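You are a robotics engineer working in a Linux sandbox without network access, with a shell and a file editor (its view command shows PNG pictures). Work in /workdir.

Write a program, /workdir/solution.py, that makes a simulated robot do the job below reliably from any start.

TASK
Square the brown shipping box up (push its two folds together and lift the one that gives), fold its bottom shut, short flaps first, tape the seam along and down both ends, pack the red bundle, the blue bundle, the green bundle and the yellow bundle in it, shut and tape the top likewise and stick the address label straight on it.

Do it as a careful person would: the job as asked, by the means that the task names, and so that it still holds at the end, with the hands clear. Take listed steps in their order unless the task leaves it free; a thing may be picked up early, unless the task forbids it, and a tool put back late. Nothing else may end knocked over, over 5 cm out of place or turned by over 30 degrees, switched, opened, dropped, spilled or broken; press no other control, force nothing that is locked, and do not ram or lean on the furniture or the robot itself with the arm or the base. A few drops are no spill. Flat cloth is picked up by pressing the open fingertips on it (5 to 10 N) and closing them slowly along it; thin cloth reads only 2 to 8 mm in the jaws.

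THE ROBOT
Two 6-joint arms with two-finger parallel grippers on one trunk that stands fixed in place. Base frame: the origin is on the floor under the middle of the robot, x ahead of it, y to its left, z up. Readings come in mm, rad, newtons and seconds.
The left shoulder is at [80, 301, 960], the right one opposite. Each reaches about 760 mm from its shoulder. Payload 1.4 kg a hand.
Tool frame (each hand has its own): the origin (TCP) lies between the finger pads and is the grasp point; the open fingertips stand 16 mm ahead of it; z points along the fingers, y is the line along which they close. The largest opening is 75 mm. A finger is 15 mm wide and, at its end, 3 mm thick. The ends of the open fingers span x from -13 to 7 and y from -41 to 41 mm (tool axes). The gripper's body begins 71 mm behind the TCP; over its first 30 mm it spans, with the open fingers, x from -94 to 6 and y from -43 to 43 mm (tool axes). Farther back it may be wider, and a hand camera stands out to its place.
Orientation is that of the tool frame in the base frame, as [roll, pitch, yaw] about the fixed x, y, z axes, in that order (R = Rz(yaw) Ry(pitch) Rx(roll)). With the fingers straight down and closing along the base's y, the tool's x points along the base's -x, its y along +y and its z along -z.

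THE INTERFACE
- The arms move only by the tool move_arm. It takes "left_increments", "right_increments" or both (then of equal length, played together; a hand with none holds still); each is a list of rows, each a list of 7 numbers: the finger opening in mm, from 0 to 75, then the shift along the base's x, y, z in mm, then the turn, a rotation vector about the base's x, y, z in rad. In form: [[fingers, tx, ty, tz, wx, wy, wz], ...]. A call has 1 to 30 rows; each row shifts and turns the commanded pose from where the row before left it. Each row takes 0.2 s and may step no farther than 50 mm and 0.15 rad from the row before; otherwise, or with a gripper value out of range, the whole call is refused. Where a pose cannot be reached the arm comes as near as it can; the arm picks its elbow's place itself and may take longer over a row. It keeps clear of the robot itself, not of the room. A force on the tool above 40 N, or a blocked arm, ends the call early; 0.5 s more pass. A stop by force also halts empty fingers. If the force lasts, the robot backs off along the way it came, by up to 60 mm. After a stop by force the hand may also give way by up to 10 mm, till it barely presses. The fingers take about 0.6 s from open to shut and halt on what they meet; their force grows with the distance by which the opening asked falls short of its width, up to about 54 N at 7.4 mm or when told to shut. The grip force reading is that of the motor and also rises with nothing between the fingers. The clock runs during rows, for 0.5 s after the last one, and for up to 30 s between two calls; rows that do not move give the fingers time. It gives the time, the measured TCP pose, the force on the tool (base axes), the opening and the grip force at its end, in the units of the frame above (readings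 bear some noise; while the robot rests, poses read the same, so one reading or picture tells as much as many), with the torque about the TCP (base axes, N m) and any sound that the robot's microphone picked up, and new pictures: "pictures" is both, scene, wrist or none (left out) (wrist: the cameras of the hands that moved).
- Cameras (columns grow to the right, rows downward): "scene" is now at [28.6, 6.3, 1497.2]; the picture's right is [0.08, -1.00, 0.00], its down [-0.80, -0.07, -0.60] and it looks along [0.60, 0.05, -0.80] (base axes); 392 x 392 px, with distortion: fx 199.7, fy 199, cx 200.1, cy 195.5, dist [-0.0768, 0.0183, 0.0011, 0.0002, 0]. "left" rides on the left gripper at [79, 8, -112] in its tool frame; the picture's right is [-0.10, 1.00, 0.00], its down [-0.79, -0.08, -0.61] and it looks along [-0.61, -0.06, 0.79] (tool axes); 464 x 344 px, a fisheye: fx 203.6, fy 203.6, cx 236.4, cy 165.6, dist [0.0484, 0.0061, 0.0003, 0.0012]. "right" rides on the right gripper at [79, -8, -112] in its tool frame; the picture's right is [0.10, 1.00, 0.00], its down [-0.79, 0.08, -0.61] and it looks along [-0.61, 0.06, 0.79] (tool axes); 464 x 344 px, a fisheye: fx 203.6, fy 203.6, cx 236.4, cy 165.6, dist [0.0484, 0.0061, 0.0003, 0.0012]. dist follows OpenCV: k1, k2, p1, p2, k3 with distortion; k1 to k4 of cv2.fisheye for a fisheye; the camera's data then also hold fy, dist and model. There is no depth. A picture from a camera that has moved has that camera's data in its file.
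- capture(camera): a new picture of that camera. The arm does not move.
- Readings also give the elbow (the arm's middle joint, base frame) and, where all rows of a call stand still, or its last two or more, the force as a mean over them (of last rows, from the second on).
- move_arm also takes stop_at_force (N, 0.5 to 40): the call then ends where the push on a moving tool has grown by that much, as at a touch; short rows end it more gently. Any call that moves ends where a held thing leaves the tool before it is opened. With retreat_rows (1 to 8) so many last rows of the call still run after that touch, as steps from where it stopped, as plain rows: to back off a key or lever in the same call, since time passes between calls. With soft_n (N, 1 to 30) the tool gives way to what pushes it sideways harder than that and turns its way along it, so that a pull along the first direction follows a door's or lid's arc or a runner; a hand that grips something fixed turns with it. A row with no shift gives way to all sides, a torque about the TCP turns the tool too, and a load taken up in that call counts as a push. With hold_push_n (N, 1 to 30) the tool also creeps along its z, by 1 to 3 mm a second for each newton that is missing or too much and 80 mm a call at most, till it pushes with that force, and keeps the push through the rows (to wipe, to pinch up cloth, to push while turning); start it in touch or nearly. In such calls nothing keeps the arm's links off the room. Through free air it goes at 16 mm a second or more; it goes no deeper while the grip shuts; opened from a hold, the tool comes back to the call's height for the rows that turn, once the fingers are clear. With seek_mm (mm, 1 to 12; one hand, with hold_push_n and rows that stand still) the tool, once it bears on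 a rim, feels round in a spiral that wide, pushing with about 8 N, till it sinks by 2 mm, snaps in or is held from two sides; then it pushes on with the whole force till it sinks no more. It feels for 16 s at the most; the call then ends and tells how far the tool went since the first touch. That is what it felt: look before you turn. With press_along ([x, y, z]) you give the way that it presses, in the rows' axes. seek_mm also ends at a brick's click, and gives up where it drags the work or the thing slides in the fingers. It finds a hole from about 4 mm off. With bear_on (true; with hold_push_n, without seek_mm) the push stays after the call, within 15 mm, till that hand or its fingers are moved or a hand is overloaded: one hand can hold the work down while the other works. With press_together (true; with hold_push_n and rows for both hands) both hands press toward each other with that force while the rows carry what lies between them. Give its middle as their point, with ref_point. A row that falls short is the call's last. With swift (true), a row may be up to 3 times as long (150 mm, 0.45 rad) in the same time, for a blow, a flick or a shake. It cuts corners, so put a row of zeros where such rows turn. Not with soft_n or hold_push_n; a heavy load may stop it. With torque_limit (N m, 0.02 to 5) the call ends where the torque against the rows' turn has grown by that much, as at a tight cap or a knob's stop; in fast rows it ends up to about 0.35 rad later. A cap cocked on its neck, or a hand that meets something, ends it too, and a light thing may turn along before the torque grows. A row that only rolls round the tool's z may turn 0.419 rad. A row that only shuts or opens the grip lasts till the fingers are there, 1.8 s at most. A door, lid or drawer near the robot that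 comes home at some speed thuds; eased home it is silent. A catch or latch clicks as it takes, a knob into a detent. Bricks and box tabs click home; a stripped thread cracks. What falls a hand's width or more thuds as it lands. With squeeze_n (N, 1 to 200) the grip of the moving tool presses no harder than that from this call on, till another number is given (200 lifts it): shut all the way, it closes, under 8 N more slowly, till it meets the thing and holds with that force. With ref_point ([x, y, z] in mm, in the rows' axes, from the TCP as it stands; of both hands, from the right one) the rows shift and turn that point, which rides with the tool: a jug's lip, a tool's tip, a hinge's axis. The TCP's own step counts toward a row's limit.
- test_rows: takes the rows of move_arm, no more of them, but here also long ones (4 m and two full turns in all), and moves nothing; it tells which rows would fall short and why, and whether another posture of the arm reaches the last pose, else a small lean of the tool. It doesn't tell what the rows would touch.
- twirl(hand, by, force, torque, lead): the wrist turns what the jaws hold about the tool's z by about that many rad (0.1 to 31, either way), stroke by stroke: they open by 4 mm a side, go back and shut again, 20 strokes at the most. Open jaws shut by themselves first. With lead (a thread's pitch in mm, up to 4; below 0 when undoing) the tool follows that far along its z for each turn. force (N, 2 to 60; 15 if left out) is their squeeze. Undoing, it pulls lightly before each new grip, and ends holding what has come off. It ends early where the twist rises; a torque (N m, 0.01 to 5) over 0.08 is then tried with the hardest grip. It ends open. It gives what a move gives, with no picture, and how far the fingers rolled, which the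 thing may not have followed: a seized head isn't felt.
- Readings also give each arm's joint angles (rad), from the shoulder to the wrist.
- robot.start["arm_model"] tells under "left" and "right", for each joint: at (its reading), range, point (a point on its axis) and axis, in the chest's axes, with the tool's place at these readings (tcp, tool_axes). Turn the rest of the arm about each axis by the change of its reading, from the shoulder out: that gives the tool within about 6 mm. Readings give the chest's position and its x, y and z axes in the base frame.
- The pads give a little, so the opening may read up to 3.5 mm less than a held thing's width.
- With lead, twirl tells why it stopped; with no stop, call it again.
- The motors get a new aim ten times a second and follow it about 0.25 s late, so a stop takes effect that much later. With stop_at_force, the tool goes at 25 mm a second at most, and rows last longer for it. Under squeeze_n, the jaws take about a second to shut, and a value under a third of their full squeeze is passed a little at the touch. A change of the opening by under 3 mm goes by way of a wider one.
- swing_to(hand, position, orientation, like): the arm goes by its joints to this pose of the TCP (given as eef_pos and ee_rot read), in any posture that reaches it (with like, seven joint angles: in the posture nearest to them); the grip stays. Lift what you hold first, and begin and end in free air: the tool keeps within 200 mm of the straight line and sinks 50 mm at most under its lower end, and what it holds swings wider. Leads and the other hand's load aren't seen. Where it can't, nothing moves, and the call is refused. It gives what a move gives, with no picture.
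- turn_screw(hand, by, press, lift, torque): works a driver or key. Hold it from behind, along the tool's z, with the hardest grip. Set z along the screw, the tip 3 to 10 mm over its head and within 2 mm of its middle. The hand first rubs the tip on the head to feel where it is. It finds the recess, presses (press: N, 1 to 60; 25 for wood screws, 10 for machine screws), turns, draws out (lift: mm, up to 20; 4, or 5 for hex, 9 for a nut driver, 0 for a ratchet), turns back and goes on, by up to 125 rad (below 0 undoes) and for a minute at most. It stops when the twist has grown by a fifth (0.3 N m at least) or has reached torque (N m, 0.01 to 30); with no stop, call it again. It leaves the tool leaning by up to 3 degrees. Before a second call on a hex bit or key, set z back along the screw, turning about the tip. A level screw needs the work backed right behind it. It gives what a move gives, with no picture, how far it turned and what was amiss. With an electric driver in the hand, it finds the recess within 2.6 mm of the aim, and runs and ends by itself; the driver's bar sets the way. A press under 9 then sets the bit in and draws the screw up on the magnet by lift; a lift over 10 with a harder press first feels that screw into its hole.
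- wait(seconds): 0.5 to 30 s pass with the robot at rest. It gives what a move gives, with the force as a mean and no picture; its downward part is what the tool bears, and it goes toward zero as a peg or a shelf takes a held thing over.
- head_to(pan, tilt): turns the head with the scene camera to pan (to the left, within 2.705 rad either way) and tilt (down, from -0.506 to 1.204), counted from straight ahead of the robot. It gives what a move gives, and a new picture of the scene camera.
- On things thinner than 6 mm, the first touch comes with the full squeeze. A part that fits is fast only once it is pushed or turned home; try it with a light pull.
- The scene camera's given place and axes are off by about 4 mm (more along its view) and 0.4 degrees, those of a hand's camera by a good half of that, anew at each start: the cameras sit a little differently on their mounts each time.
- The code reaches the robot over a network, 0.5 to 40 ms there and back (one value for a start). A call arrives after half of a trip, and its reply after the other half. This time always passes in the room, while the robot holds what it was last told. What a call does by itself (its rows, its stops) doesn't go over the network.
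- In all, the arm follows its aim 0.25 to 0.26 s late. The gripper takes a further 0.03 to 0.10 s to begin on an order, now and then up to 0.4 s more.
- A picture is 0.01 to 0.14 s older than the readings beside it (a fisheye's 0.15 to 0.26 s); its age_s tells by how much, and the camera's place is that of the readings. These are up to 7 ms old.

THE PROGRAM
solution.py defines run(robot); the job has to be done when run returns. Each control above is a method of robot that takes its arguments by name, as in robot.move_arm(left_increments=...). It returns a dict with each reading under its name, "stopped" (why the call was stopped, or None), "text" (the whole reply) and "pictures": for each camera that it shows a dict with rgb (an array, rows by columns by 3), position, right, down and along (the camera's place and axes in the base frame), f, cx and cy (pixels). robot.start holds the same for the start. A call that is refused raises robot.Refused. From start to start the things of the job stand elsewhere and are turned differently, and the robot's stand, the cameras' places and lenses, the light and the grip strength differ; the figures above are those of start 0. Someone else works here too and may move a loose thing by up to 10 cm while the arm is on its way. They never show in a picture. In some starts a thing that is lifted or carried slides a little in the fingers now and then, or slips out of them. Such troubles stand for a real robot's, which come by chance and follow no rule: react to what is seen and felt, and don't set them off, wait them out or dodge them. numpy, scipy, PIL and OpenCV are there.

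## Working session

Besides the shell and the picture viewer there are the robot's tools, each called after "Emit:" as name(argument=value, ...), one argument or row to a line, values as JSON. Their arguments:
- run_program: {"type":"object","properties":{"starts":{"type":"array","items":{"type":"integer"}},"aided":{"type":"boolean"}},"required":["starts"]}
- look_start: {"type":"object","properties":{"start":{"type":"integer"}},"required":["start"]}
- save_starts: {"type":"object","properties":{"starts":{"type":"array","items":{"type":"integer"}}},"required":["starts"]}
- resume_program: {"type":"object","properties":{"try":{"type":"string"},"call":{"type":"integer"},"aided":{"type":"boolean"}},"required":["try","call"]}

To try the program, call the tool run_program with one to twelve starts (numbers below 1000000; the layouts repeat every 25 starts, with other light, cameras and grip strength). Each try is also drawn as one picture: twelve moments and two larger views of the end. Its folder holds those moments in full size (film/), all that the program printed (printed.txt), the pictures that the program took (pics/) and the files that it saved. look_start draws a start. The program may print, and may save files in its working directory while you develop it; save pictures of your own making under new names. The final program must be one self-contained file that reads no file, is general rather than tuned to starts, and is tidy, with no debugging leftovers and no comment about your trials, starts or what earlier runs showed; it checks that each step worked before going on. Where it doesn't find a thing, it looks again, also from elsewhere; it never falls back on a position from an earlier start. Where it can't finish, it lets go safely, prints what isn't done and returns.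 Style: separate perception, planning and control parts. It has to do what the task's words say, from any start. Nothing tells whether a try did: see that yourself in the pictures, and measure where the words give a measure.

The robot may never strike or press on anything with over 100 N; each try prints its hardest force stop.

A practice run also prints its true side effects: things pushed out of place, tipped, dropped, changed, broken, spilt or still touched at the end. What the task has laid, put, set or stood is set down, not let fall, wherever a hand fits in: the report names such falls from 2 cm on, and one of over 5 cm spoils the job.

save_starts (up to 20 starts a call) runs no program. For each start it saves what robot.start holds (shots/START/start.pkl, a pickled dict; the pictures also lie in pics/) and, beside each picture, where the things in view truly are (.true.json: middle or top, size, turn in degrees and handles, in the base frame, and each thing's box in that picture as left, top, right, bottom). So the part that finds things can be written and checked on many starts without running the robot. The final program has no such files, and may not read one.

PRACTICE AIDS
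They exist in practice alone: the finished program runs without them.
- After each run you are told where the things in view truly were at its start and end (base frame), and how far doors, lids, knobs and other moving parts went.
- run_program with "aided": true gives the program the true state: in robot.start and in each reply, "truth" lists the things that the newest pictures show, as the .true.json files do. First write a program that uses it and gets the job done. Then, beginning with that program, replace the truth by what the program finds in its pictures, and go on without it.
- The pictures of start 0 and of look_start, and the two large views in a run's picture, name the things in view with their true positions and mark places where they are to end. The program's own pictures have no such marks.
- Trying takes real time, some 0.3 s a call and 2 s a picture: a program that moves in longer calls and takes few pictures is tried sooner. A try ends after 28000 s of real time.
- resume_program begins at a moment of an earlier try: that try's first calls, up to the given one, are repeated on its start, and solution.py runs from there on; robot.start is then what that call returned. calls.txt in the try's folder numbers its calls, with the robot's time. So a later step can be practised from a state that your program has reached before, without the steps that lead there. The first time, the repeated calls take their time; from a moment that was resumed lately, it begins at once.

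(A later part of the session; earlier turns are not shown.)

Emit:
run_program(
  starts=[132,133,15,16,17,18,19,20,21,22,23,24],
)

```text
start 132: the program ran to its end; ended at 1012 s after 602 calls; force stops 0; side effects: none; picture: runs/074_start132/film.png
truly, at the start (base frame, mm): brown shipping box middle [379.0, 168.0, 742.0], turned -95.0 degrees; red bundle middle [385.0, 399.0, 757.0], turned 132.0 degrees; brown shipping box inside top [335.0, 173.0, 828.0], turned -95.0 degrees; blue bundle middle [354.0, 515.0, 757.0], turned 179.0 degrees; green bundle middle [553.0, 409.0, 757.0], turned 147.0 degrees; yellow bundle middle [568.0, 540.0, 757.0], turned -28.0 degrees; address label middle [324.0, -383.0, 815.0], turned -86.0 degrees; brown shipping box back bottom flap middle [270.0, 8.0, 752.0], turned to 0.0 degrees (shut 90.0, open 0.0); brown shipping box back wall middle [363.0, -1.0, 752.0], turned to 178.0 degrees (shut 90.0, open 0.0); brown shipping box front bottom flap middle [286.0, 177.0, 742.0], turned to 0.0 degrees (shut 90.0, open 0.0); brown shipping box back top flap middle [456.0, -10.0, 752.0], turned to 0.0 degrees (shut 90.0, open 0.0); brown shipping box left bottom flap middle [293.0, 212.0, 749.0], turned to 0.0 degrees (shut 90.0, open 0.0); brown shipping box left wall middle [383.0, 203.0, 749.0], turned to 2.0 degrees (shut 90.0, open 0.0); blue tape gun middle [402.0, -191.0, 769.0], turned -9.0 degrees; brown shipping box left top flap middle [472.0, 195.0, 749.0], turned to 0.0 degrees (shut 90.0, open 0.0); label feeder middle [350.0, -381.0, 777.0], turned -86.0 degrees
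truly, at the end (base frame, mm): brown shipping box middle [452.0, 7.0, 792.0], turned 180.0 degrees; red bundle middle [490.0, 139.0, 764.0], turned -180.0 degrees; brown shipping box inside top [452.0, 93.0, 748.0], turned 180.0 degrees; blue bundle middle [489.0, 66.0, 764.0], turned 180.0 degrees; green bundle middle [499.0, 139.0, 798.0], turned -179.0 degrees; yellow bundle middle [502.0, 64.0, 798.0], turned 0.0 degrees; address label middle [446.0, 56.0, 846.0], turned -89.0 degrees; label feeder middle [350.0, -381.0, 777.0], turned -86.0 degrees
truly, parts that move: brown shipping box back bottom flap turns from 90 (shut) to 0 (open) degrees: 0 at the start, 0 to 90.3 on the way, 90 at the end; brown shipping box back wall turns from 90 (shut) to 0 (open) degrees: 178 at the start, 45 to 178 on the way, 92.2 at the end; brown shipping box front bottom flap turns from 90 (shut) to 0 (open) degrees: 0 at the start, -1.1 to 90.3 on the way, 90 at the end; brown shipping box back top flap turns from 90 (shut) to 0 (open) degrees: 0 at the start, -10.4 to 90.3 on the way, 90 at the end; brown shipping box left bottom flap turns from 90 (shut) to 0 (open) degrees: 0 at the start, 0 to 150.8 on the way, 89.7 at the end; brown shipping box left wall turns from 90 (shut) to 0 (open) degrees: 2 at the start, 2 to 135 on the way, 87.8 at the end; brown shipping box left top flap turns from 90 (shut) to 0 (open) degrees: 0 at the start, -1.3 to 105.2 on the way, 89.7 at the end; brown shipping box front top flap turns from 90 (shut) to 0 (open) degrees: 0 at the start, -0.9 to 90.3 on the way, 89.6 at the end
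Trying again: the robot stopped a move (stopped in row 7 (right hand): the held thing left the tool; the commanded pose is now the measured one).
The box is packed, taped and labelled.

start 133: the program ran to its end; ended at 1109 s after 675 calls; force stops 0; side effects: none; picture: runs/074_start133/film.png
truly, at the start (base frame, mm): brown shipping box middle [441.0, 46.0, 742.0], turned -63.0 degrees; red bundle middle [370.0, 320.0, 757.0], turned 34.0 degrees; brown shipping box inside top [402.0, 25.0, 828.0], turned -63.0 degrees; blue bundle middle [444.0, 486.0, 757.0], turned -174.0 degrees; green bundle middle [591.0, 252.0, 757.0], turned 143.0 degrees; yellow bundle middle [657.0, 386.0, 757.0], turned 25.0 degrees; address label middle [402.0, -512.0, 815.0], turned -74.0 degrees; brown shipping box front bottom flap middle [358.0, 3.0, 742.0], turned to 0.0 degrees (shut 90.0, open 0.0); brown shipping box left bottom flap middle [345.0, 36.0, 749.0], turned to 0.0 degrees (shut 90.0, open 0.0); brown shipping box back bottom flap middle [436.0, -148.0, 752.0], turned to 0.0 degrees (shut 90.0, open 0.0); brown shipping box left wall middle [425.0, 77.0, 749.0], turned to 2.0 degrees (shut 90.0, open 0.0); brown shipping box back wall middle [519.0, -105.0, 752.0], turned to 178.0 degrees (shut 90.0, open 0.0); brown shipping box left top flap middle [505.0, 118.0, 749.0], turned to 0.0 degrees (shut 90.0, open 0.0); brown shipping box front top flap middle [525.0, 89.0, 742.0], turned to 0.0 degrees (shut 90.0, open 0.0); brown shipping box back top flap middle [602.0, -62.0, 752.0], turned to 0.0 degrees (shut 90.0, open 0.0); blue tape gun middle [500.0, -320.0, 769.0], turned 4.0 degrees
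truly, at the end (base frame, mm): brown shipping box middle [454.0, 5.0, 792.0], turned 179.0 degrees; red bundle middle [497.0, 135.0, 764.0], turned 1.0 degrees; brown shipping box inside top [455.0, 91.0, 748.0], turned 179.0 degrees; blue bundle middle [489.0, 67.0, 764.0], turned -180.0 degrees; green bundle middle [499.0, 134.0, 798.0], turned -179.0 degrees; yellow bundle middle [504.0, 64.0, 798.0], turned 0.0 degrees; address label middle [460.0, 50.0, 846.0], turned -89.0 degrees; label feeder middle [427.0, -505.0, 777.0], turned -74.0 degrees
truly, parts that move: brown shipping box front bottom flap turns from 90 (shut) to 0 (open) degrees: 0 at the start, -0.4 to 90.3 on the way, 90 at the end; brown shipping box left bottom flap turns from 90 (shut) to 0 (open) degrees: 0 at the start, 0 to 153.1 on the way, 89.7 at the end; brown shipping box back bottom flap turns from 90 (shut) to 0 (open) degrees: 0 at the start, 0 to 90.3 on the way, 90 at the end; brown shipping box left wall turns from 90 (shut) to 0 (open) degrees: 2 at the start, 2 to 135 on the way, 87.8 at the end; brown shipping box back wall turns from 90 (shut) to 0 (open) degrees: 178 at the start, 45 to 178 on the way, 92.2 at the end; brown shipping box left top flap turns from 90 (shut) to 0 (open) degrees: 0 at the start, -2.3 to 105.2 on the way, 89.7 at the end; brown shipping box front top flap turns from 90 (shut) to 0 (open) degrees: 0 at the start, -3.1 to 90.3 on the way, 89.7 at the end; brown shipping box back top flap turns from 90 (shut) to 0 (open) degrees: 0 at the start, -9.6 to 90.3 on the way, 90 at the end
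The box is packed, taped and labelled.

start 15: the program ran to its end; ended at 1044 s after 615 calls; force stops 0; side effects: none; picture: runs/074_start15/film.png
truly, at the start (base frame, mm): red bundle middle [313.0, 309.0, 757.0], turned -164.0 degrees; brown shipping box inside top [392.0, 70.0, 828.0], turned -94.0 degrees; blue bundle middle [415.0, 498.0, 757.0], turned 19.0 degrees; green bundle middle [531.0, 251.0, 757.0], turned -19.0 degrees; yellow bundle middle [509.0, 371.0, 757.0], turned 156.0 degrees; address label middle [456.0, -493.0, 815.0], turned -126.0 degrees; brown shipping box back bottom flap middle [332.0, -96.0, 752.0], turned to 0.0 degrees (shut 90.0, open 0.0); brown shipping box front bottom flap middle [343.0, 73.0, 742.0], turned to 0.0 degrees (shut 90.0, open 0.0); brown shipping box left bottom flap middle [349.0, 108.0, 749.0], turned to 0.0 degrees (shut 90.0, open 0.0); brown shipping box back wall middle [425.0, -102.0, 752.0], turned to 178.0 degrees (shut 90.0, open 0.0); brown shipping box left wall middle [439.0, 102.0, 749.0], turned to 2.0 degrees (shut 90.0, open 0.0); brown shipping box back top flap middle [519.0, -109.0, 752.0], turned to 0.0 degrees (shut 90.0, open 0.0); brown shipping box front top flap middle [530.0, 61.0, 742.0], turned to 0.0 degrees (shut 90.0, open 0.0); brown shipping box left top flap middle [528.0, 96.0, 749.0], turned to 0.0 degrees (shut 90.0, open 0.0); blue tape gun middle [451.0, -312.0, 769.0], turned -4.0 degrees
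truly, at the end (base frame, mm): brown shipping box middle [439.0, 9.0, 792.0], turned 180.0 degrees; red bundle middle [474.0, 139.0, 764.0], turned -180.0 degrees; brown shipping box inside top [440.0, 95.0, 748.0], turned 180.0 degrees; blue bundle middle [483.0, 64.0, 764.0], turned -1.0 degrees; green bundle middle [486.0, 135.0, 798.0], turned 1.0 degrees; yellow bundle middle [488.0, 64.0, 798.0], turned -180.0 degrees; address label middle [445.0, 51.0, 845.0], turned -91.0 degrees; label feeder middle [477.0, -508.0, 777.0], turned -126.0 degrees; blue tape gun middle [458.0, -310.0, 769.0], turned -5.0 degrees
truly, parts that move: brown shipping box back bottom flap turns from 90 (shut) to 0 (open) degrees: 0 at the start, 0 to 90.3 on the way, 90 at the end; brown shipping box front bottom flap turns from 90 (shut) to 0 (open) degrees: 0 at the start, -2.5 to 90.3 on the way, 90 at the end; brown shipping box left bottom flap turns from 90 (shut) to 0 (open) degrees: 0 at the start, 0 to 153.6 on the way, 89.7 at the end; brown shipping box back wall turns from 90 (shut) to 0 (open) degrees: 178 at the start, 45 to 178 on the way, 92.2 at the end; brown shipping box left wall turns from 90 (shut) to 0 (open) degrees: 2 at the start, 2 to 135 on the way, 87.8 at the end; brown shipping box back top flap turns from 90 (shut) to 0 (open) degrees: 0 at the start, -10.6 to 90.3 on the way, 90 at the end; brown shipping box front top flap turns from 90 (shut) to 0 (open) degrees: 0 at the start, -0.8 to 90.3 on the way, 89.8 at the end; brown shipping box left top flap turns from 90 (shut) to 0 (open) degrees: 0 at the start, 0 to 105.2 on the way, 89.7 at the end
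The box is packed, taped and labelled.

start 16: the program ran to its end; ended at 1044 s after 626 calls; force stops 0; side effects: none; picture: runs/074_start16/film.png
truly, at the start (base frame, mm): red bundle middle [417.0, 372.0, 757.0], turned -3.0 degrees; brown shipping box inside top [429.0, 197.0, 828.0], turned -95.0 degrees; blue bundle middle [436.0, 491.0, 757.0], turned 28.0 degrees; green bundle middle [666.0, 172.0, 757.0], turned -71.0 degrees; yellow bundle middle [681.0, 365.0, 757.0], turned -81.0 degrees; address label middle [446.0, -404.0, 815.0], turned -73.0 degrees; brown shipping box back bottom flap middle [364.0, 32.0, 752.0], turned to 0.0 degrees (shut 90.0, open 0.0); brown shipping box back wall middle [458.0, 23.0, 752.0], turned to 178.0 degrees (shut 90.0, open 0.0); brown shipping box front bottom flap middle [380.0, 201.0, 742.0], turned to 0.0 degrees (shut 90.0, open 0.0); brown shipping box back top flap middle [551.0, 15.0, 752.0], turned to 0.0 degrees (shut 90.0, open 0.0); brown shipping box left bottom flap middle [387.0, 236.0, 749.0], turned to 0.0 degrees (shut 90.0, open 0.0); blue tape gun middle [501.0, -199.0, 769.0], turned -9.0 degrees; brown shipping box left wall middle [476.0, 228.0, 749.0], turned to 2.0 degrees (shut 90.0, open 0.0); brown shipping box left top flap middle [566.0, 219.0, 749.0], turned to 0.0 degrees (shut 90.0, open 0.0)
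truly, at the end (base frame, mm): brown shipping box middle [451.0, 3.0, 792.0], turned 180.0 degrees; red bundle middle [496.0, 136.0, 764.0], turned 2.0 degrees; brown shipping box inside top [451.0, 89.0, 748.0], turned 180.0 degrees; blue bundle middle [490.0, 57.0, 764.0], turned 0.0 degrees; green bundle middle [498.0, 136.0, 798.0], turned 2.0 degrees; yellow bundle middle [499.0, 60.0, 798.0], turned -1.0 degrees; address label middle [450.0, 44.0, 845.0], turned -90.0 degrees; label feeder middle [471.0, -396.0, 777.0], turned -73.0 degrees
truly, parts that move: brown shipping box back bottom flap turns from 90 (shut) to 0 (open) degrees: 0 at the start, -0.1 to 90.3 on the way, 90 at the end; brown shipping box back wall turns from 90 (shut) to 0 (open) degrees: 178 at the start, 45 to 178 on the way, 92.2 at the end; brown shipping box front bottom flap turns from 90 (shut) to 0 (open) degrees: 0 at the start, 0 to 90.3 on the way, 90 at the end; brown shipping box back top flap turns from 90 (shut) to 0 (open) degrees: 0 at the start, -10 to 90.3 on the way, 90 at the end; brown shipping box left bottom flap turns from 90 (shut) to 0 (open) degrees: 0 at the start, 0 to 151.7 on the way, 89.7 at the end; brown shipping box left wall turns from 90 (shut) to 0 (open) degrees: 2 at the start, 2 to 135 on the way, 87.8 at the end; brown shipping box left top flap turns from 90 (shut) to 0 (open) degrees: 0 at the start, 0 to 105.2 on the way, 89.7 at the end; brown shipping box front top flap turns from 90 (shut) to 0 (open) degrees: 0 at the start, -0.6 to 90.3 on the way, 89.8 at the end
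The box is packed, taped and labelled.

start 17: the program ran to its end; ended at 1057 s after 636 calls; force stops 0; side effects: none; picture: runs/074_start17/film.png
truly, at the start (base frame, mm): red bundle middle [360.0, 444.0, 757.0], turned -62.0 degrees; brown shipping box inside top [415.0, 210.0, 828.0], turned -90.0 degrees; blue bundle middle [444.0, 586.0, 757.0], turned -2.0 degrees; green bundle middle [588.0, 402.0, 757.0], turned -172.0 degrees; yellow bundle middle [619.0, 515.0, 757.0], turned -2.0 degrees; address label middle [435.0, -320.0, 815.0], turned -90.0 degrees; brown shipping box back bottom flap middle [366.0, 40.0, 752.0], turned to 0.0 degrees (shut 90.0, open 0.0); brown shipping box left bottom flap middle [370.0, 245.0, 749.0], turned to 0.0 degrees (shut 90.0, open 0.0); brown shipping box front bottom flap middle [366.0, 210.0, 742.0], turned to 0.0 degrees (shut 90.0, open 0.0); brown shipping box back wall middle [460.0, 40.0, 752.0], turned to 178.0 degrees (shut 90.0, open 0.0); brown shipping box left wall middle [460.0, 245.0, 749.0], turned to 2.0 degrees (shut 90.0, open 0.0); brown shipping box left top flap middle [550.0, 245.0, 749.0], turned to 0.0 degrees (shut 90.0, open 0.0); blue tape gun middle [473.0, -176.0, 769.0], turned 2.0 degrees; brown shipping box back top flap middle [554.0, 40.0, 752.0], turned to 0.0 degrees (shut 90.0, open 0.0); label feeder middle [461.0, -320.0, 777.0], turned -90.0 degrees
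truly, at the end (base frame, mm): brown shipping box middle [446.0, 4.0, 792.0], turned 179.0 degrees; red bundle middle [482.0, 136.0, 764.0], turned 180.0 degrees; brown shipping box inside top [448.0, 91.0, 748.0], turned 179.0 degrees; blue bundle middle [488.0, 64.0, 764.0], turned -1.0 degrees; green bundle middle [496.0, 135.0, 798.0], turned -180.0 degrees; yellow bundle middle [496.0, 62.0, 798.0], turned -2.0 degrees; address label middle [444.0, 47.0, 845.0], turned -92.0 degrees; label feeder middle [461.0, -320.0, 777.0], turned -90.0 degrees
truly, parts that move: brown shipping box back bottom flap turns from 90 (shut) to 0 (open) degrees: 0 at the start, -0.2 to 90.3 on the way, 90 at the end; brown shipping box left bottom flap turns from 90 (shut) to 0 (open) degrees: 0 at the start, 0 to 152.2 on the way, 89.7 at the end; brown shipping box front bottom flap turns from 90 (shut) to 0 (open) degrees: 0 at the start, -2.5 to 90.3 on the way, 90 at the end; brown shipping box back wall turns from 90 (shut) to 0 (open) degrees: 178 at the start, 45 to 178 on the way, 92.2 at the end; brown shipping box left wall turns from 90 (shut) to 0 (open) degrees: 2 at the start, 2 to 135 on the way, 87.8 at the end; brown shipping box left top flap turns from 90 (shut) to 0 (open) degrees: 0 at the start, -0.4 to 105.2 on the way, 89.7 at the end; brown shipping box back top flap turns from 90 (shut) to 0 (open) degrees: 0 at the start, -10 to 90.3 on the way, 90 at the end; brown shipping box front top flap turns from 90 (shut) to 0 (open) degrees: 0 at the start, -0.7 to 90.3 on the way, 89.9 at the end
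The box is packed, taped and labelled.

start 18: the program ran to its end; ended at 1095 s after 668 calls; force stops 0; side effects: none; picture: runs/074_start18/film.png
truly, at the start (base frame, mm): red bundle middle [339.0, 324.0, 757.0], turned -179.0 degrees; brown shipping box inside top [402.0, 110.0, 828.0], turned -89.0 degrees; blue bundle middle [341.0, 440.0, 757.0], turned 157.0 degrees; green bundle middle [543.0, 494.0, 757.0], turned -18.0 degrees; yellow bundle middle [563.0, 364.0, 757.0], turned 54.0 degrees; address label middle [449.0, -427.0, 815.0], turned -127.0 degrees; brown shipping box back bottom flap middle [355.0, -61.0, 752.0], turned to 0.0 degrees (shut 90.0, open 0.0); brown shipping box front bottom flap middle [352.0, 109.0, 742.0], turned to 0.0 degrees (shut 90.0, open 0.0); brown shipping box left bottom flap middle [356.0, 144.0, 749.0], turned to 0.0 degrees (shut 90.0, open 0.0); brown shipping box back wall middle [449.0, -59.0, 752.0], turned to 178.0 degrees (shut 90.0, open 0.0); brown shipping box left wall middle [446.0, 146.0, 749.0], turned to 2.0 degrees (shut 90.0, open 0.0); brown shipping box back top flap middle [543.0, -57.0, 752.0], turned to 0.0 degrees (shut 90.0, open 0.0); blue tape gun middle [422.0, -245.0, 769.0], turned 1.0 degrees; brown shipping box front top flap middle [540.0, 112.0, 742.0], turned to 0.0 degrees (shut 90.0, open 0.0); brown shipping box left top flap middle [536.0, 147.0, 749.0], turned to 0.0 degrees (shut 90.0, open 0.0)
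truly, at the end (base frame, mm): brown shipping box middle [440.0, 13.0, 792.0], turned -180.0 degrees; red bundle middle [477.0, 148.0, 764.0], turned -178.0 degrees; brown shipping box inside top [440.0, 99.0, 748.0], turned -180.0 degrees; blue bundle middle [474.0, 74.0, 764.0], turned -179.0 degrees; green bundle middle [486.0, 148.0, 798.0], turned 3.0 degrees; yellow bundle middle [490.0, 72.0, 798.0], turned 1.0 degrees; address label middle [435.0, 60.0, 846.0], turned -89.0 degrees; label feeder middle [470.0, -442.0, 777.0], turned -127.0 degrees
truly, parts that move: brown shipping box back bottom flap turns from 90 (shut) to 0 (open) degrees: 0 at the start, 0 to 90.3 on the way, 90 at the end; brown shipping box front bottom flap turns from 90 (shut) to 0 (open) degrees: 0 at the start, 0 to 90.3 on the way, 90 at the end; brown shipping box left bottom flap turns from 90 (shut) to 0 (open) degrees: 0 at the start, 0 to 154.9 on the way, 89.7 at the end; brown shipping box back wall turns from 90 (shut) to 0 (open) degrees: 178 at the start, 45 to 178 on the way, 92.2 at the end; brown shipping box left wall turns from 90 (shut) to 0 (open) degrees: 2 at the start, 2 to 135 on the way, 87.8 at the end; brown shipping box back top flap turns from 90 (shut) to 0 (open) degrees: 0 at the start, -10 to 90.3 on the way, 90 at the end; brown shipping box front top flap turns from 90 (shut) to 0 (open) degrees: 0 at the start, -0.4 to 90.3 on the way, 89.7 at the end; brown shipping box left top flap turns from 90 (shut) to 0 (open) degrees: 0 at the start, 0 to 105.2 on the way, 89.7 at the end
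The box is packed, taped and labelled.

start 19: the program ran to its end; ended at 1091 s after 654 calls; force stops 0; side effects: none; picture: runs/074_start19/film.png
truly, at the start (base frame, mm): red bundle middle [484.0, 256.0, 757.0], turned 108.0 degrees; brown shipping box inside top [403.0, 30.0, 828.0], turned -77.0 degrees; blue bundle middle [409.0, 463.0, 757.0], turned 8.0 degrees; green bundle middle [659.0, 259.0, 757.0], turned -145.0 degrees; yellow bundle middle [672.0, 436.0, 757.0], turned 142.0 degrees; address label middle [567.0, -515.0, 815.0], turned -77.0 degrees; brown shipping box front bottom flap middle [355.0, 18.0, 742.0], turned to 0.0 degrees (shut 90.0, open 0.0); brown shipping box left bottom flap middle [350.0, 53.0, 749.0], turned to 0.0 degrees (shut 90.0, open 0.0); brown shipping box back bottom flap middle [394.0, -147.0, 752.0], turned to 0.0 degrees (shut 90.0, open 0.0); brown shipping box left wall middle [438.0, 74.0, 749.0], turned to 2.0 degrees (shut 90.0, open 0.0); brown shipping box back wall middle [485.0, -125.0, 752.0], turned to 178.0 degrees (shut 90.0, open 0.0); brown shipping box left top flap middle [525.0, 95.0, 749.0], turned to 0.0 degrees (shut 90.0, open 0.0); brown shipping box front top flap middle [537.0, 62.0, 742.0], turned to 0.0 degrees (shut 90.0, open 0.0); brown shipping box back top flap middle [576.0, -104.0, 752.0], turned to 0.0 degrees (shut 90.0, open 0.0)
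truly, at the end (base frame, mm): brown shipping box middle [439.0, 6.0, 792.0], turned 179.0 degrees; red bundle middle [477.0, 137.0, 764.0], turned -178.0 degrees; brown shipping box inside top [440.0, 93.0, 748.0], turned 179.0 degrees; blue bundle middle [478.0, 68.0, 764.0], turned 0.0 degrees; green bundle middle [488.0, 137.0, 798.0], turned -178.0 degrees; yellow bundle middle [488.0, 65.0, 798.0], turned 178.0 degrees; address label middle [442.0, 48.0, 845.0], turned -91.0 degrees
truly, parts that move: brown shipping box front bottom flap turns from 90 (shut) to 0 (open) degrees: 0 at the start, -1.1 to 90.3 on the way, 90 at the end; brown shipping box left bottom flap turns from 90 (shut) to 0 (open) degrees: 0 at the start, 0 to 152.4 on the way, 89.7 at the end; brown shipping box back bottom flap turns from 90 (shut) to 0 (open) degrees: 0 at the start, 0 to 90.3 on the way, 90 at the end; brown shipping box left wall turns from 90 (shut) to 0 (open) degrees: 2 at the start, 2 to 135 on the way, 87.8 at the end; brown shipping box back wall turns from 90 (shut) to 0 (open) degrees: 178 at the start, 45 to 178 on the way, 92.2 at the end; brown shipping box left top flap turns from 90 (shut) to 0 (open) degrees: 0 at the start, -2.7 to 105.2 on the way, 89.7 at the end; brown shipping box front top flap turns from 90 (shut) to 0 (open) degrees: 0 at the start, -0.4 to 90.3 on the way, 89.9 at the end; brown shipping box back top flap turns from 90 (shut) to 0 (open) degrees: 0 at the start, -10.2 to 90.3 on the way, 90 at the end
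The box is packed, taped and labelled.

start 20: the program ran to its end; ended at 1048 s after 622 calls; force stops 0; side effects: none; picture: runs/074_start20/film.png
truly, at the start (base frame, mm): brown shipping box middle [457.0, 182.0, 742.0], turned -55.0 degrees; red bundle middle [354.0, 405.0, 757.0], turned 144.0 degrees; brown shipping box inside top [420.0, 156.0, 828.0], turned -55.0 degrees; blue bundle middle [371.0, 553.0, 757.0], turned -167.0 degrees; green bundle middle [622.0, 369.0, 757.0], turned -175.0 degrees; yellow bundle middle [695.0, 477.0, 757.0], turned 38.0 degrees; address label middle [353.0, -395.0, 815.0], turned -117.0 degrees; brown shipping box front bottom flap middle [380.0, 128.0, 742.0], turned to 0.0 degrees (shut 90.0, open 0.0); brown shipping box left bottom flap middle [363.0, 159.0, 749.0], turned to 0.0 degrees (shut 90.0, open 0.0); brown shipping box back bottom flap middle [476.0, -11.0, 752.0], turned to 0.0 degrees (shut 90.0, open 0.0); brown shipping box left wall middle [437.0, 211.0, 749.0], turned to 2.0 degrees (shut 90.0, open 0.0); brown shipping box left top flap middle [511.0, 262.0, 749.0], turned to 0.0 degrees (shut 90.0, open 0.0); blue tape gun middle [435.0, -201.0, 769.0], turned 4.0 degrees; brown shipping box back wall middle [553.0, 42.0, 752.0], turned to 178.0 degrees (shut 90.0, open 0.0); brown shipping box back top flap middle [631.0, 95.0, 752.0], turned to 0.0 degrees (shut 90.0, open 0.0)
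truly, at the end (base frame, mm): brown shipping box middle [438.0, 5.0, 792.0], turned 180.0 degrees; red bundle middle [472.0, 140.0, 764.0], turned -177.0 degrees; brown shipping box inside top [439.0, 92.0, 748.0], turned 180.0 degrees; blue bundle middle [477.0, 69.0, 764.0], turned -179.0 degrees; green bundle middle [482.0, 140.0, 798.0], turned -178.0 degrees; yellow bundle middle [489.0, 67.0, 798.0], turned 2.0 degrees; address label middle [442.0, 46.0, 845.0], turned -92.0 degrees; label feeder middle [376.0, -406.0, 777.0], turned -117.0 degrees
truly, parts that move: brown shipping box front bottom flap turns from 90 (shut) to 0 (open) degrees: 0 at the start, -1.5 to 90.3 on the way, 90 at the end; brown shipping box left bottom flap turns from 90 (shut) to 0 (open) degrees: 0 at the start, 0 to 156.1 on the way, 89.7 at the end; brown shipping box back bottom flap turns from 90 (shut) to 0 (open) degrees: 0 at the start, -1.2 to 90.3 on the way, 90 at the end; brown shipping box left wall turns from 90 (shut) to 0 (open) degrees: 2 at the start, 2 to 135 on the way, 87.8 at the end; brown shipping box left top flap turns from 90 (shut) to 0 (open) degrees: 0 at the start, -2.6 to 105.2 on the way, 89.7 at the end; brown shipping box back wall turns from 90 (shut) to 0 (open) degrees: 178 at the start, 45 to 178 on the way, 92.2 at the end; brown shipping box back top flap turns from 90 (shut) to 0 (open) degrees: 0 at the start, -10.2 to 90.3 on the way, 90 at the end; brown shipping box front top flap turns from 90 (shut) to 0 (open) degrees: 0 at the start, -0.2 to 90.3 on the way, 89.9 at the end
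The box is packed, taped and labelled.

start 21: the program ran to its end; ended at 1321 s after 826 calls; force stops 2, the hardest at 40 N; side effects: none; picture: runs/074_start21/film.png
truly, at the start (base frame, mm): brown shipping box middle [522.0, 151.0, 742.0], turned -78.0 degrees; red bundle middle [742.0, 162.0, 757.0], turned -110.0 degrees; brown shipping box inside top [478.0, 141.0, 828.0], turned -78.0 degrees; blue bundle middle [468.0, 405.0, 757.0], turned -7.0 degrees; green bundle middle [641.0, 351.0, 757.0], turned 9.0 degrees; yellow bundle middle [727.0, 434.0, 757.0], turned -7.0 degrees; address label middle [557.0, -405.0, 815.0], turned -119.0 degrees; brown shipping box back bottom flap middle [467.0, -36.0, 752.0], turned to 0.0 degrees (shut 90.0, open 0.0); brown shipping box front bottom flap middle [430.0, 130.0, 742.0], turned to 0.0 degrees (shut 90.0, open 0.0); brown shipping box left bottom flap middle [427.0, 166.0, 749.0], turned to 0.0 degrees (shut 90.0, open 0.0); brown shipping box back wall middle [559.0, -15.0, 752.0], turned to 178.0 degrees (shut 90.0, open 0.0); brown shipping box left wall middle [514.0, 185.0, 749.0], turned to 2.0 degrees (shut 90.0, open 0.0); brown shipping box back top flap middle [650.0, 5.0, 752.0], turned to 0.0 degrees (shut 90.0, open 0.0)
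truly, at the end (base frame, mm): brown shipping box middle [422.0, 9.0, 792.0], turned 153.0 degrees; red bundle middle [742.0, 162.0, 757.0], turned -110.0 degrees; brown shipping box inside top [461.0, 87.0, 748.0], turned 153.0 degrees; blue bundle middle [518.0, 450.0, 757.0], turned -13.0 degrees; green bundle middle [644.0, 355.0, 757.0], turned 7.0 degrees; yellow bundle middle [727.0, 434.0, 757.0], turned -7.0 degrees; address label middle [557.0, -405.0, 815.0], turned -119.0 degrees; blue tape gun middle [411.0, -450.0, 769.0], turned 77.0 degrees
truly, parts that move: brown shipping box back bottom flap turns from 90 (shut) to 0 (open) degrees: 0 at the start, 0 to 90.3 on the way, 90.1 at the end; brown shipping box front bottom flap turns from 90 (shut) to 0 (open) degrees: 0 at the start, -1.4 to 90.3 on the way, 90.1 at the end; brown shipping box left bottom flap turns from 90 (shut) to 0 (open) degrees: 0 at the start, 0 to 153.4 on the way, 89.8 at the end; brown shipping box back wall turns from 90 (shut) to 0 (open) degrees: 178 at the start, 45 to 178 on the way, 92.3 at the end; brown shipping box left wall turns from 90 (shut) to 0 (open) degrees: 2 at the start, 2 to 135 on the way, 87.7 at the end; brown shipping box back top flap turns from 90 (shut) to 0 (open) degrees: 0 at the start, -0.1 to 1.9 on the way, 0.3 at the end; brown shipping box left top flap turns from 90 (shut) to 0 (open) degrees: 0 at the start, 0 to 0 on the way, 0 at the end; brown shipping box front top flap turns from 90 (shut) to 0 (open) degrees: 0 at the start, -0.6 to 1.6 on the way, 0.1 at the end
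Trying again: the red bundle isn't to be seen.
Trying again: the robot stopped a move (stopped in row 5 (left hand): the force on the tool passed its limit at 40 N (the readings are from after the stop); the commanded pose is now the measured one).
Trying again: the robot stopped a move (stopped in row 5 (left hand): the force on the tool passed its limit at 40 N (the readings are from after the stop); the commanded pose is now the measured one).
Giving up: the red bundle can't be taken so that it fits into the box. Not done: packing the red bundle; packing the blue bundle; packing the green bundle; packing the yellow bundle; folding the top shut; taping the top; sticking the label on; putting the tape gun back.

start 22: the program ran to its end; ended at 1079 s after 649 calls; force stops 0; side effects: none; picture: runs/074_start22/film.png
truly, at the start (base frame, mm): brown shipping box middle [481.0, 88.0, 742.0], turned -72.0 degrees; red bundle middle [422.0, 293.0, 757.0], turned -11.0 degrees; brown shipping box inside top [438.0, 74.0, 828.0], turned -72.0 degrees; blue bundle middle [478.0, 444.0, 757.0], turned 98.0 degrees; green bundle middle [600.0, 335.0, 757.0], turned 176.0 degrees; yellow bundle middle [657.0, 499.0, 757.0], turned -44.0 degrees; address label middle [595.0, -440.0, 815.0], turned -118.0 degrees; brown shipping box front bottom flap middle [391.0, 58.0, 742.0], turned to 0.0 degrees (shut 90.0, open 0.0); brown shipping box left bottom flap middle [384.0, 93.0, 749.0], turned to 0.0 degrees (shut 90.0, open 0.0); brown shipping box back bottom flap middle [445.0, -103.0, 752.0], turned to 0.0 degrees (shut 90.0, open 0.0); brown shipping box left wall middle [470.0, 121.0, 749.0], turned to 2.0 degrees (shut 90.0, open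 0.0); brown shipping box back wall middle [534.0, -74.0, 752.0], turned to 178.0 degrees (shut 90.0, open 0.0); brown shipping box left top flap middle [555.0, 149.0, 749.0], turned to 0.0 degrees (shut 90.0, open 0.0); brown shipping box front top flap middle [570.0, 117.0, 742.0], turned to 0.0 degrees (shut 90.0, open 0.0); brown shipping box back top flap middle [623.0, -44.0, 752.0], turned to 0.0 degrees (shut 90.0, open 0.0)
truly, at the end (base frame, mm): brown shipping box middle [434.0, 4.0, 792.0], turned 179.0 degrees; red bundle middle [473.0, 139.0, 764.0], turned 2.0 degrees; brown shipping box inside top [435.0, 91.0, 748.0], turned 179.0 degrees; blue bundle middle [474.0, 66.0, 764.0], turned -178.0 degrees; green bundle middle [482.0, 140.0, 798.0], turned -177.0 degrees; yellow bundle middle [484.0, 64.0, 798.0], turned 2.0 degrees; address label middle [434.0, 49.0, 846.0], turned -89.0 degrees
truly, parts that move: brown shipping box front bottom flap turns from 90 (shut) to 0 (open) degrees: 0 at the start, -1.5 to 90.3 on the way, 90 at the end; brown shipping box left bottom flap turns from 90 (shut) to 0 (open) degrees: 0 at the start, 0 to 157.6 on the way, 89.7 at the end; brown shipping box back bottom flap turns from 90 (shut) to 0 (open) degrees: 0 at the start, -0.9 to 90.3 on the way, 90 at the end; brown shipping box left wall turns from 90 (shut) to 0 (open) degrees: 2 at the start, 2 to 135 on the way, 87.8 at the end; brown shipping box back wall turns from 90 (shut) to 0 (open) degrees: 178 at the start, 45 to 178 on the way, 92.2 at the end; brown shipping box left top flap turns from 90 (shut) to 0 (open) degrees: 0 at the start, -2.4 to 105.2 on the way, 89.7 at the end; brown shipping box front top flap turns from 90 (shut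) to 0 (open) degrees: 0 at the start, -0.5 to 90.3 on the way, 89.7 at the end; brown shipping box back top flap turns from 90 (shut) to 0 (open) degrees: 0 at the start, -10.1 to 90.3 on the way, 90 at the end
Trying again: the label is still on its feeder.
The box is packed, taped and labelled.

start 23: the program ran to its end; ended at 1074 s after 641 calls; force stops 0; side effects: none; picture: runs/074_start23/film.png
truly, at the start (base frame, mm): red bundle middle [525.0, 355.0, 757.0], turned -162.0 degrees; brown shipping box inside top [471.0, 134.0, 828.0], turned -110.0 degrees; blue bundle middle [449.0, 493.0, 757.0], turned -107.0 degrees; green bundle middle [689.0, 375.0, 757.0], turned -88.0 degrees; yellow bundle middle [648.0, 539.0, 757.0], turned 105.0 degrees; address label middle [549.0, -399.0, 815.0], turned -82.0 degrees; brown shipping box back bottom flap middle [368.0, -9.0, 752.0], turned to 0.0 degrees (shut 90.0, open 0.0); brown shipping box back wall middle [456.0, -41.0, 752.0], turned to 178.0 degrees (shut 90.0, open 0.0); brown shipping box left bottom flap middle [440.0, 182.0, 749.0], turned to 0.0 degrees (shut 90.0, open 0.0); brown shipping box front bottom flap middle [425.0, 151.0, 742.0], turned to 0.0 degrees (shut 90.0, open 0.0); brown shipping box left wall middle [525.0, 152.0, 749.0], turned to 2.0 degrees (shut 90.0, open 0.0); brown shipping box back top flap middle [545.0, -72.0, 752.0], turned to 0.0 degrees (shut 90.0, open 0.0); brown shipping box left top flap middle [610.0, 122.0, 749.0], turned to 0.0 degrees (shut 90.0, open 0.0)
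truly, at the end (base frame, mm): brown shipping box middle [442.0, 10.0, 792.0], turned -180.0 degrees; red bundle middle [480.0, 146.0, 764.0], turned -178.0 degrees; brown shipping box inside top [442.0, 97.0, 748.0], turned -180.0 degrees; blue bundle middle [479.0, 71.0, 764.0], turned -177.0 degrees; green bundle middle [488.0, 144.0, 798.0], turned -179.0 degrees; yellow bundle middle [492.0, 70.0, 798.0], turned 2.0 degrees; address label middle [443.0, 51.0, 845.0], turned -89.0 degrees
truly, parts that move: brown shipping box back bottom flap turns from 90 (shut) to 0 (open) degrees: 0 at the start, 0 to 90.3 on the way, 90 at the end; brown shipping box back wall turns from 90 (shut) to 0 (open) degrees: 178 at the start, 45 to 178 on the way, 92.2 at the end; brown shipping box left bottom flap turns from 90 (shut) to 0 (open) degrees: 0 at the start, 0 to 154.2 on the way, 89.7 at the end; brown shipping box front bottom flap turns from 90 (shut) to 0 (open) degrees: 0 at the start, -0.9 to 90.3 on the way, 90 at the end; brown shipping box left wall turns from 90 (shut) to 0 (open) degrees: 2 at the start, 2 to 135 on the way, 87.8 at the end; brown shipping box back top flap turns from 90 (shut) to 0 (open) degrees: 0 at the start, -9.7 to 90.3 on the way, 90 at the end; brown shipping box left top flap turns from 90 (shut) to 0 (open) degrees: 0 at the start, 0 to 105.2 on the way, 89.7 at the end; brown shipping box front top flap turns from 90 (shut) to 0 (open) degrees: 0 at the start, -1.1 to 90.3 on the way, 89.8 at the end
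The box is packed, taped and labelled.

start 24: the program ran to its end; ended at 1043 s after 614 calls; force stops 0; side effects: none; picture: runs/074_start24/film.png
truly, at the start (base frame, mm): brown shipping box middle [422.0, 131.0, 742.0], turned -85.0 degrees; red bundle middle [502.0, 371.0, 757.0], turned -11.0 degrees; brown shipping box inside top [377.0, 128.0, 828.0], turned -85.0 degrees; blue bundle middle [350.0, 460.0, 757.0], turned -62.0 degrees; green bundle middle [602.0, 513.0, 757.0], turned 45.0 degrees; yellow bundle middle [657.0, 325.0, 757.0], turned 92.0 degrees; address label middle [341.0, -461.0, 815.0], turned -76.0 degrees; brown shipping box back bottom flap middle [342.0, -46.0, 752.0], turned to 0.0 degrees (shut 90.0, open 0.0); brown shipping box front bottom flap middle [328.0, 124.0, 742.0], turned to 0.0 degrees (shut 90.0, open 0.0); brown shipping box left bottom flap middle [329.0, 159.0, 749.0], turned to 0.0 degrees (shut 90.0, open 0.0); brown shipping box back wall middle [435.0, -38.0, 752.0], turned to 178.0 degrees (shut 90.0, open 0.0); brown shipping box left wall middle [419.0, 166.0, 749.0], turned to 2.0 degrees (shut 90.0, open 0.0); brown shipping box back top flap middle [529.0, -30.0, 752.0], turned to 0.0 degrees (shut 90.0, open 0.0); brown shipping box front top flap middle [515.0, 139.0, 742.0], turned to 0.0 degrees (shut 90.0, open 0.0); brown shipping box left top flap middle [508.0, 174.0, 749.0], turned to 0.0 degrees (shut 90.0, open 0.0); blue tape gun middle [558.0, -266.0, 769.0], turned 11.0 degrees
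truly, at the end (base frame, mm): brown shipping box middle [446.0, 5.0, 792.0], turned 180.0 degrees; red bundle middle [489.0, 141.0, 764.0], turned 2.0 degrees; brown shipping box inside top [447.0, 92.0, 748.0], turned 180.0 degrees; blue bundle middle [485.0, 66.0, 764.0], turned -179.0 degrees; green bundle middle [493.0, 139.0, 798.0], turned 3.0 degrees; yellow bundle middle [496.0, 66.0, 798.0], turned 1.0 degrees; address label middle [443.0, 51.0, 845.0], turned -90.0 degrees; label feeder middle [366.0, -454.0, 777.0], turned -76.0 degrees
truly, parts that move: brown shipping box back bottom flap turns from 90 (shut) to 0 (open) degrees: 0 at the start, -0.2 to 90.3 on the way, 90 at the end; brown shipping box front bottom flap turns from 90 (shut) to 0 (open) degrees: 0 at the start, -0.5 to 90.3 on the way, 90 at the end; brown shipping box left bottom flap turns from 90 (shut) to 0 (open) degrees: 0 at the start, 0 to 150 on the way, 89.7 at the end; brown shipping box back wall turns from 90 (shut) to 0 (open) degrees: 178 at the start, 45 to 178 on the way, 92.2 at the end; brown shipping box left wall turns from 90 (shut) to 0 (open) degrees: 2 at the start, 2 to 135 on the way, 87.8 at the end; brown shipping box back top flap turns from 90 (shut) to 0 (open) degrees: 0 at the start, -9.4 to 90.3 on the way, 90 at the end; brown shipping box front top flap turns from 90 (shut) to 0 (open) degrees: 0 at the start, -0.7 to 90.3 on the way, 89.8 at the end; brown shipping box left top flap turns from 90 (shut) to 0 (open) degrees: 0 at the start, 0 to 105.2 on the way, 89.7 at the end
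The box is packed, taped and labelled.
```

```bash
cd /workdir; cp solution.py bak/solution_074.py; ls runs/074_start21 runs/074_start21/pics | tr '\n' ' ' | cut -c1-3000; cat pp.py
```

```text
runs/074_start21: calls.txt film film.png pics printed.txt solution.py  runs/074_start21/pics: 000_left.json 000_left.png 000_right.json 000_right.png 000_scene.json 000_scene.png 002_scene.json 002_scene.png 004_scene.json 004_scene.png 008_left.json 008_left.png 009_right.json 009_right.png 012_left.json 012_left.png 013_right.json 013_right.png 017_left.json 017_left.png 018_right.json 018_right.png 022_left.json 022_left.png 023_right.json 023_right.png 026_left.json 026_left.png 027_right.json 027_right.png 031_left.json 031_left.png 032_right.json 032_right.png 035_scene.json 035_scene.png 036_scene.json 036_scene.png 038_scene.json 038_scene.png 039_scene.json 039_scene.png 042_scene.json 042_scene.png 044_right.json 044_right.png 062_scene.json 062_scene.png 063_scene.json 063_scene.png 065_scene.json 065_scene.png 067_left.json 067_left.png 085_scene.json 085_scene.png 086_scene.json 086_scene.png 088_scene.json 088_scene.png 101_scene.json 101_scene.png 102_scene.json 102_scene.png 104_scene.json 104_scene.png 116_scene.json 116_scene.png 125_scene.json 125_scene.png 127_scene.json 127_scene.png 128_scene.json 128_scene.png 130_scene.json 130_scene.png 132_left.json 132_left.png 151_scene.json 151_scene.png 152_scene.json 152_scene.png 154_scene.json 154_scene.png 164_scene.json 164_scene.png 165_scene.json 165_scene.png 166_scene.json 166_scene.png 167_scene.json 167_scene.png 169_scene.json 169_scene.png 177_scene.json 177_scene.png 178_scene.json 178_scene.png 179_scene.json 179_scene.png 181_scene.json 181_scene.png 188_scene.json 188_scene.png 190_scene.json 190_scene.png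 203_scene.json 203_scene.png 204_scene.json 204_scene.png 206_scene.json 206_scene.png 212_scene.json 212_scene.png 215_scene.json 215_scene.png 219_scene.json 219_scene.png 220_scene.json 220_scene.png 221_scene.json 221_scene.png 222_scene.json 222_scene.png 224_scene.json 224_scene.png 226_right.json 226_right.png 236_scene.json 236_scene.png 238_scene.json 238_scene.png 243_scene.json 243_scene.png 244_scene.json 244_scene.png 246_right.json 246_right.png 282_scene.json 282_scene.png 283_scene.json 283_scene.png 284_scene.json 284_scene.png 285_scene.json 285_scene.png 287_scene.json 287_scene.png 289_right.json 289_right.png 303_scene.json 303_scene.png 304_scene.json 304_scene.png 306_scene.json 306_scene.png 315_scene.json 315_scene.png 317_scene.json 317_scene.png 327_scene.json 327_scene.png 328_scene.json 328_scene.png 330_scene.json 330_scene.png 339_scene.json 339_scene.png 341_scene.json 341_scene.png 342_scene.json 342_scene.png 344_scene.json 344_scene.png 345_scene.json 345_scene.png 347_left.json 347_left.png 355_scene.json 355_scene.png 357_scene.json 357_scene.png 358_scene.json 358_scene.png 359_scene.json 359_scene.png 361_scene.json 361_scene.png 363_left.json 363_left.png 374_scene.json 374_scene.png 375_scene.json 375_scene.png 377_scene.json 377_scene.png 379_scene.json 379_scene.png 381_left.json 381_left.png 384_scene.json 384_scene.png 
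# pp.py RUN cols scale files.. : montage of saved pictures of a plain run (scene cropped)
exec(open('/workdir/dev.py').read())
import json
d=rundir(sys.argv[1]); ims=[]
for pat in sys.argv[4:]:
    for f in sorted(glob.glob(f'{d}/{pat}')):
        im=cv2.imread(f)[...,::-1].copy()
        if im.shape[0]==im.shape[1]:
            s=im.shape[0]/392; im=cv2.resize(im[int(105*s):int(255*s),int(95*s):int(297*s)],(464,344),interpolation=cv2.INTER_CUBIC)
        else: im=im[::-1,::-1].copy()
        cv2.putText(im,f.split('/')[-1],(4,14),0,.5,(255,255,0)); ims.append(im)
save('a',grid(ims,int(sys.argv[2])),float(sys.argv[3]))
```

View /workdir/runs/074_start21/film.png

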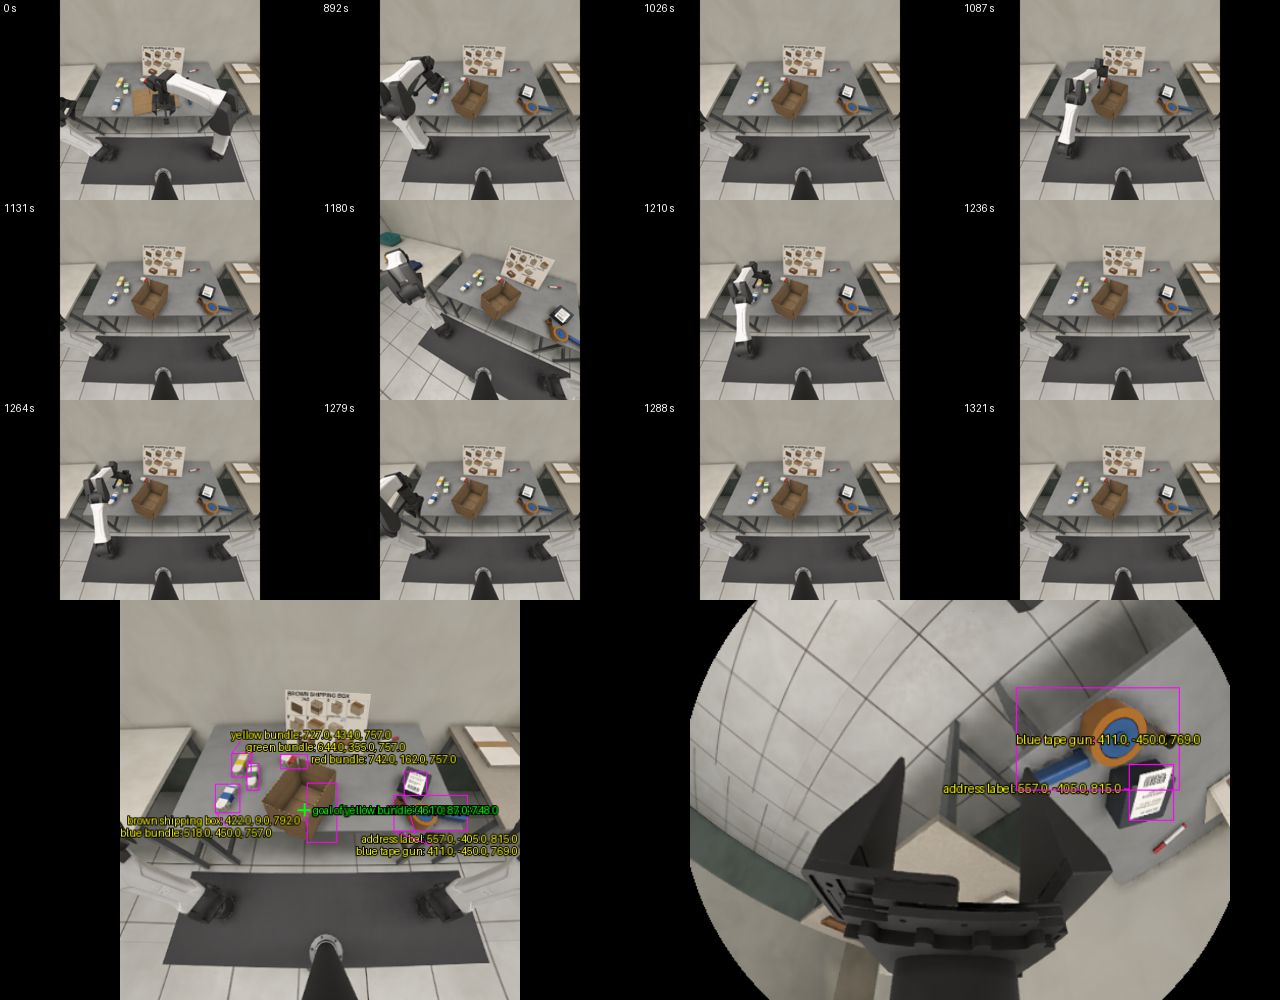

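Emit:
save_starts(
  starts=[15,16,17,18,19,20,21,22,23,24],
)

```text
shots/15: start.pkl, pics/000_scene.true.json, pics/000_right.true.json, pics/000_left.true.json
shots/16: start.pkl, pics/000_scene.true.json, pics/000_right.true.json, pics/000_left.true.json
shots/17: start.pkl, pics/000_scene.true.json, pics/000_right.true.json, pics/000_left.true.json
shots/18: start.pkl, pics/000_scene.true.json, pics/000_right.true.json, pics/000_left.true.json
shots/19: start.pkl, pics/000_scene.true.json, pics/000_right.true.json, pics/000_left.true.json
shots/20: start.pkl, pics/000_scene.true.json, pics/000_right.true.json, pics/000_left.true.json
shots/21: start.pkl, pics/000_scene.true.json, pics/000_right.true.json, pics/000_left.true.json
shots/22: start.pkl, pics/000_scene.true.json, pics/000_right.true.json, pics/000_left.true.json
shots/23: start.pkl, pics/000_scene.true.json, pics/000_right.true.json, pics/000_left.true.json
shots/24: start.pkl, pics/000_scene.true.json, pics/000_right.true.json, pics/000_left.true.json
```

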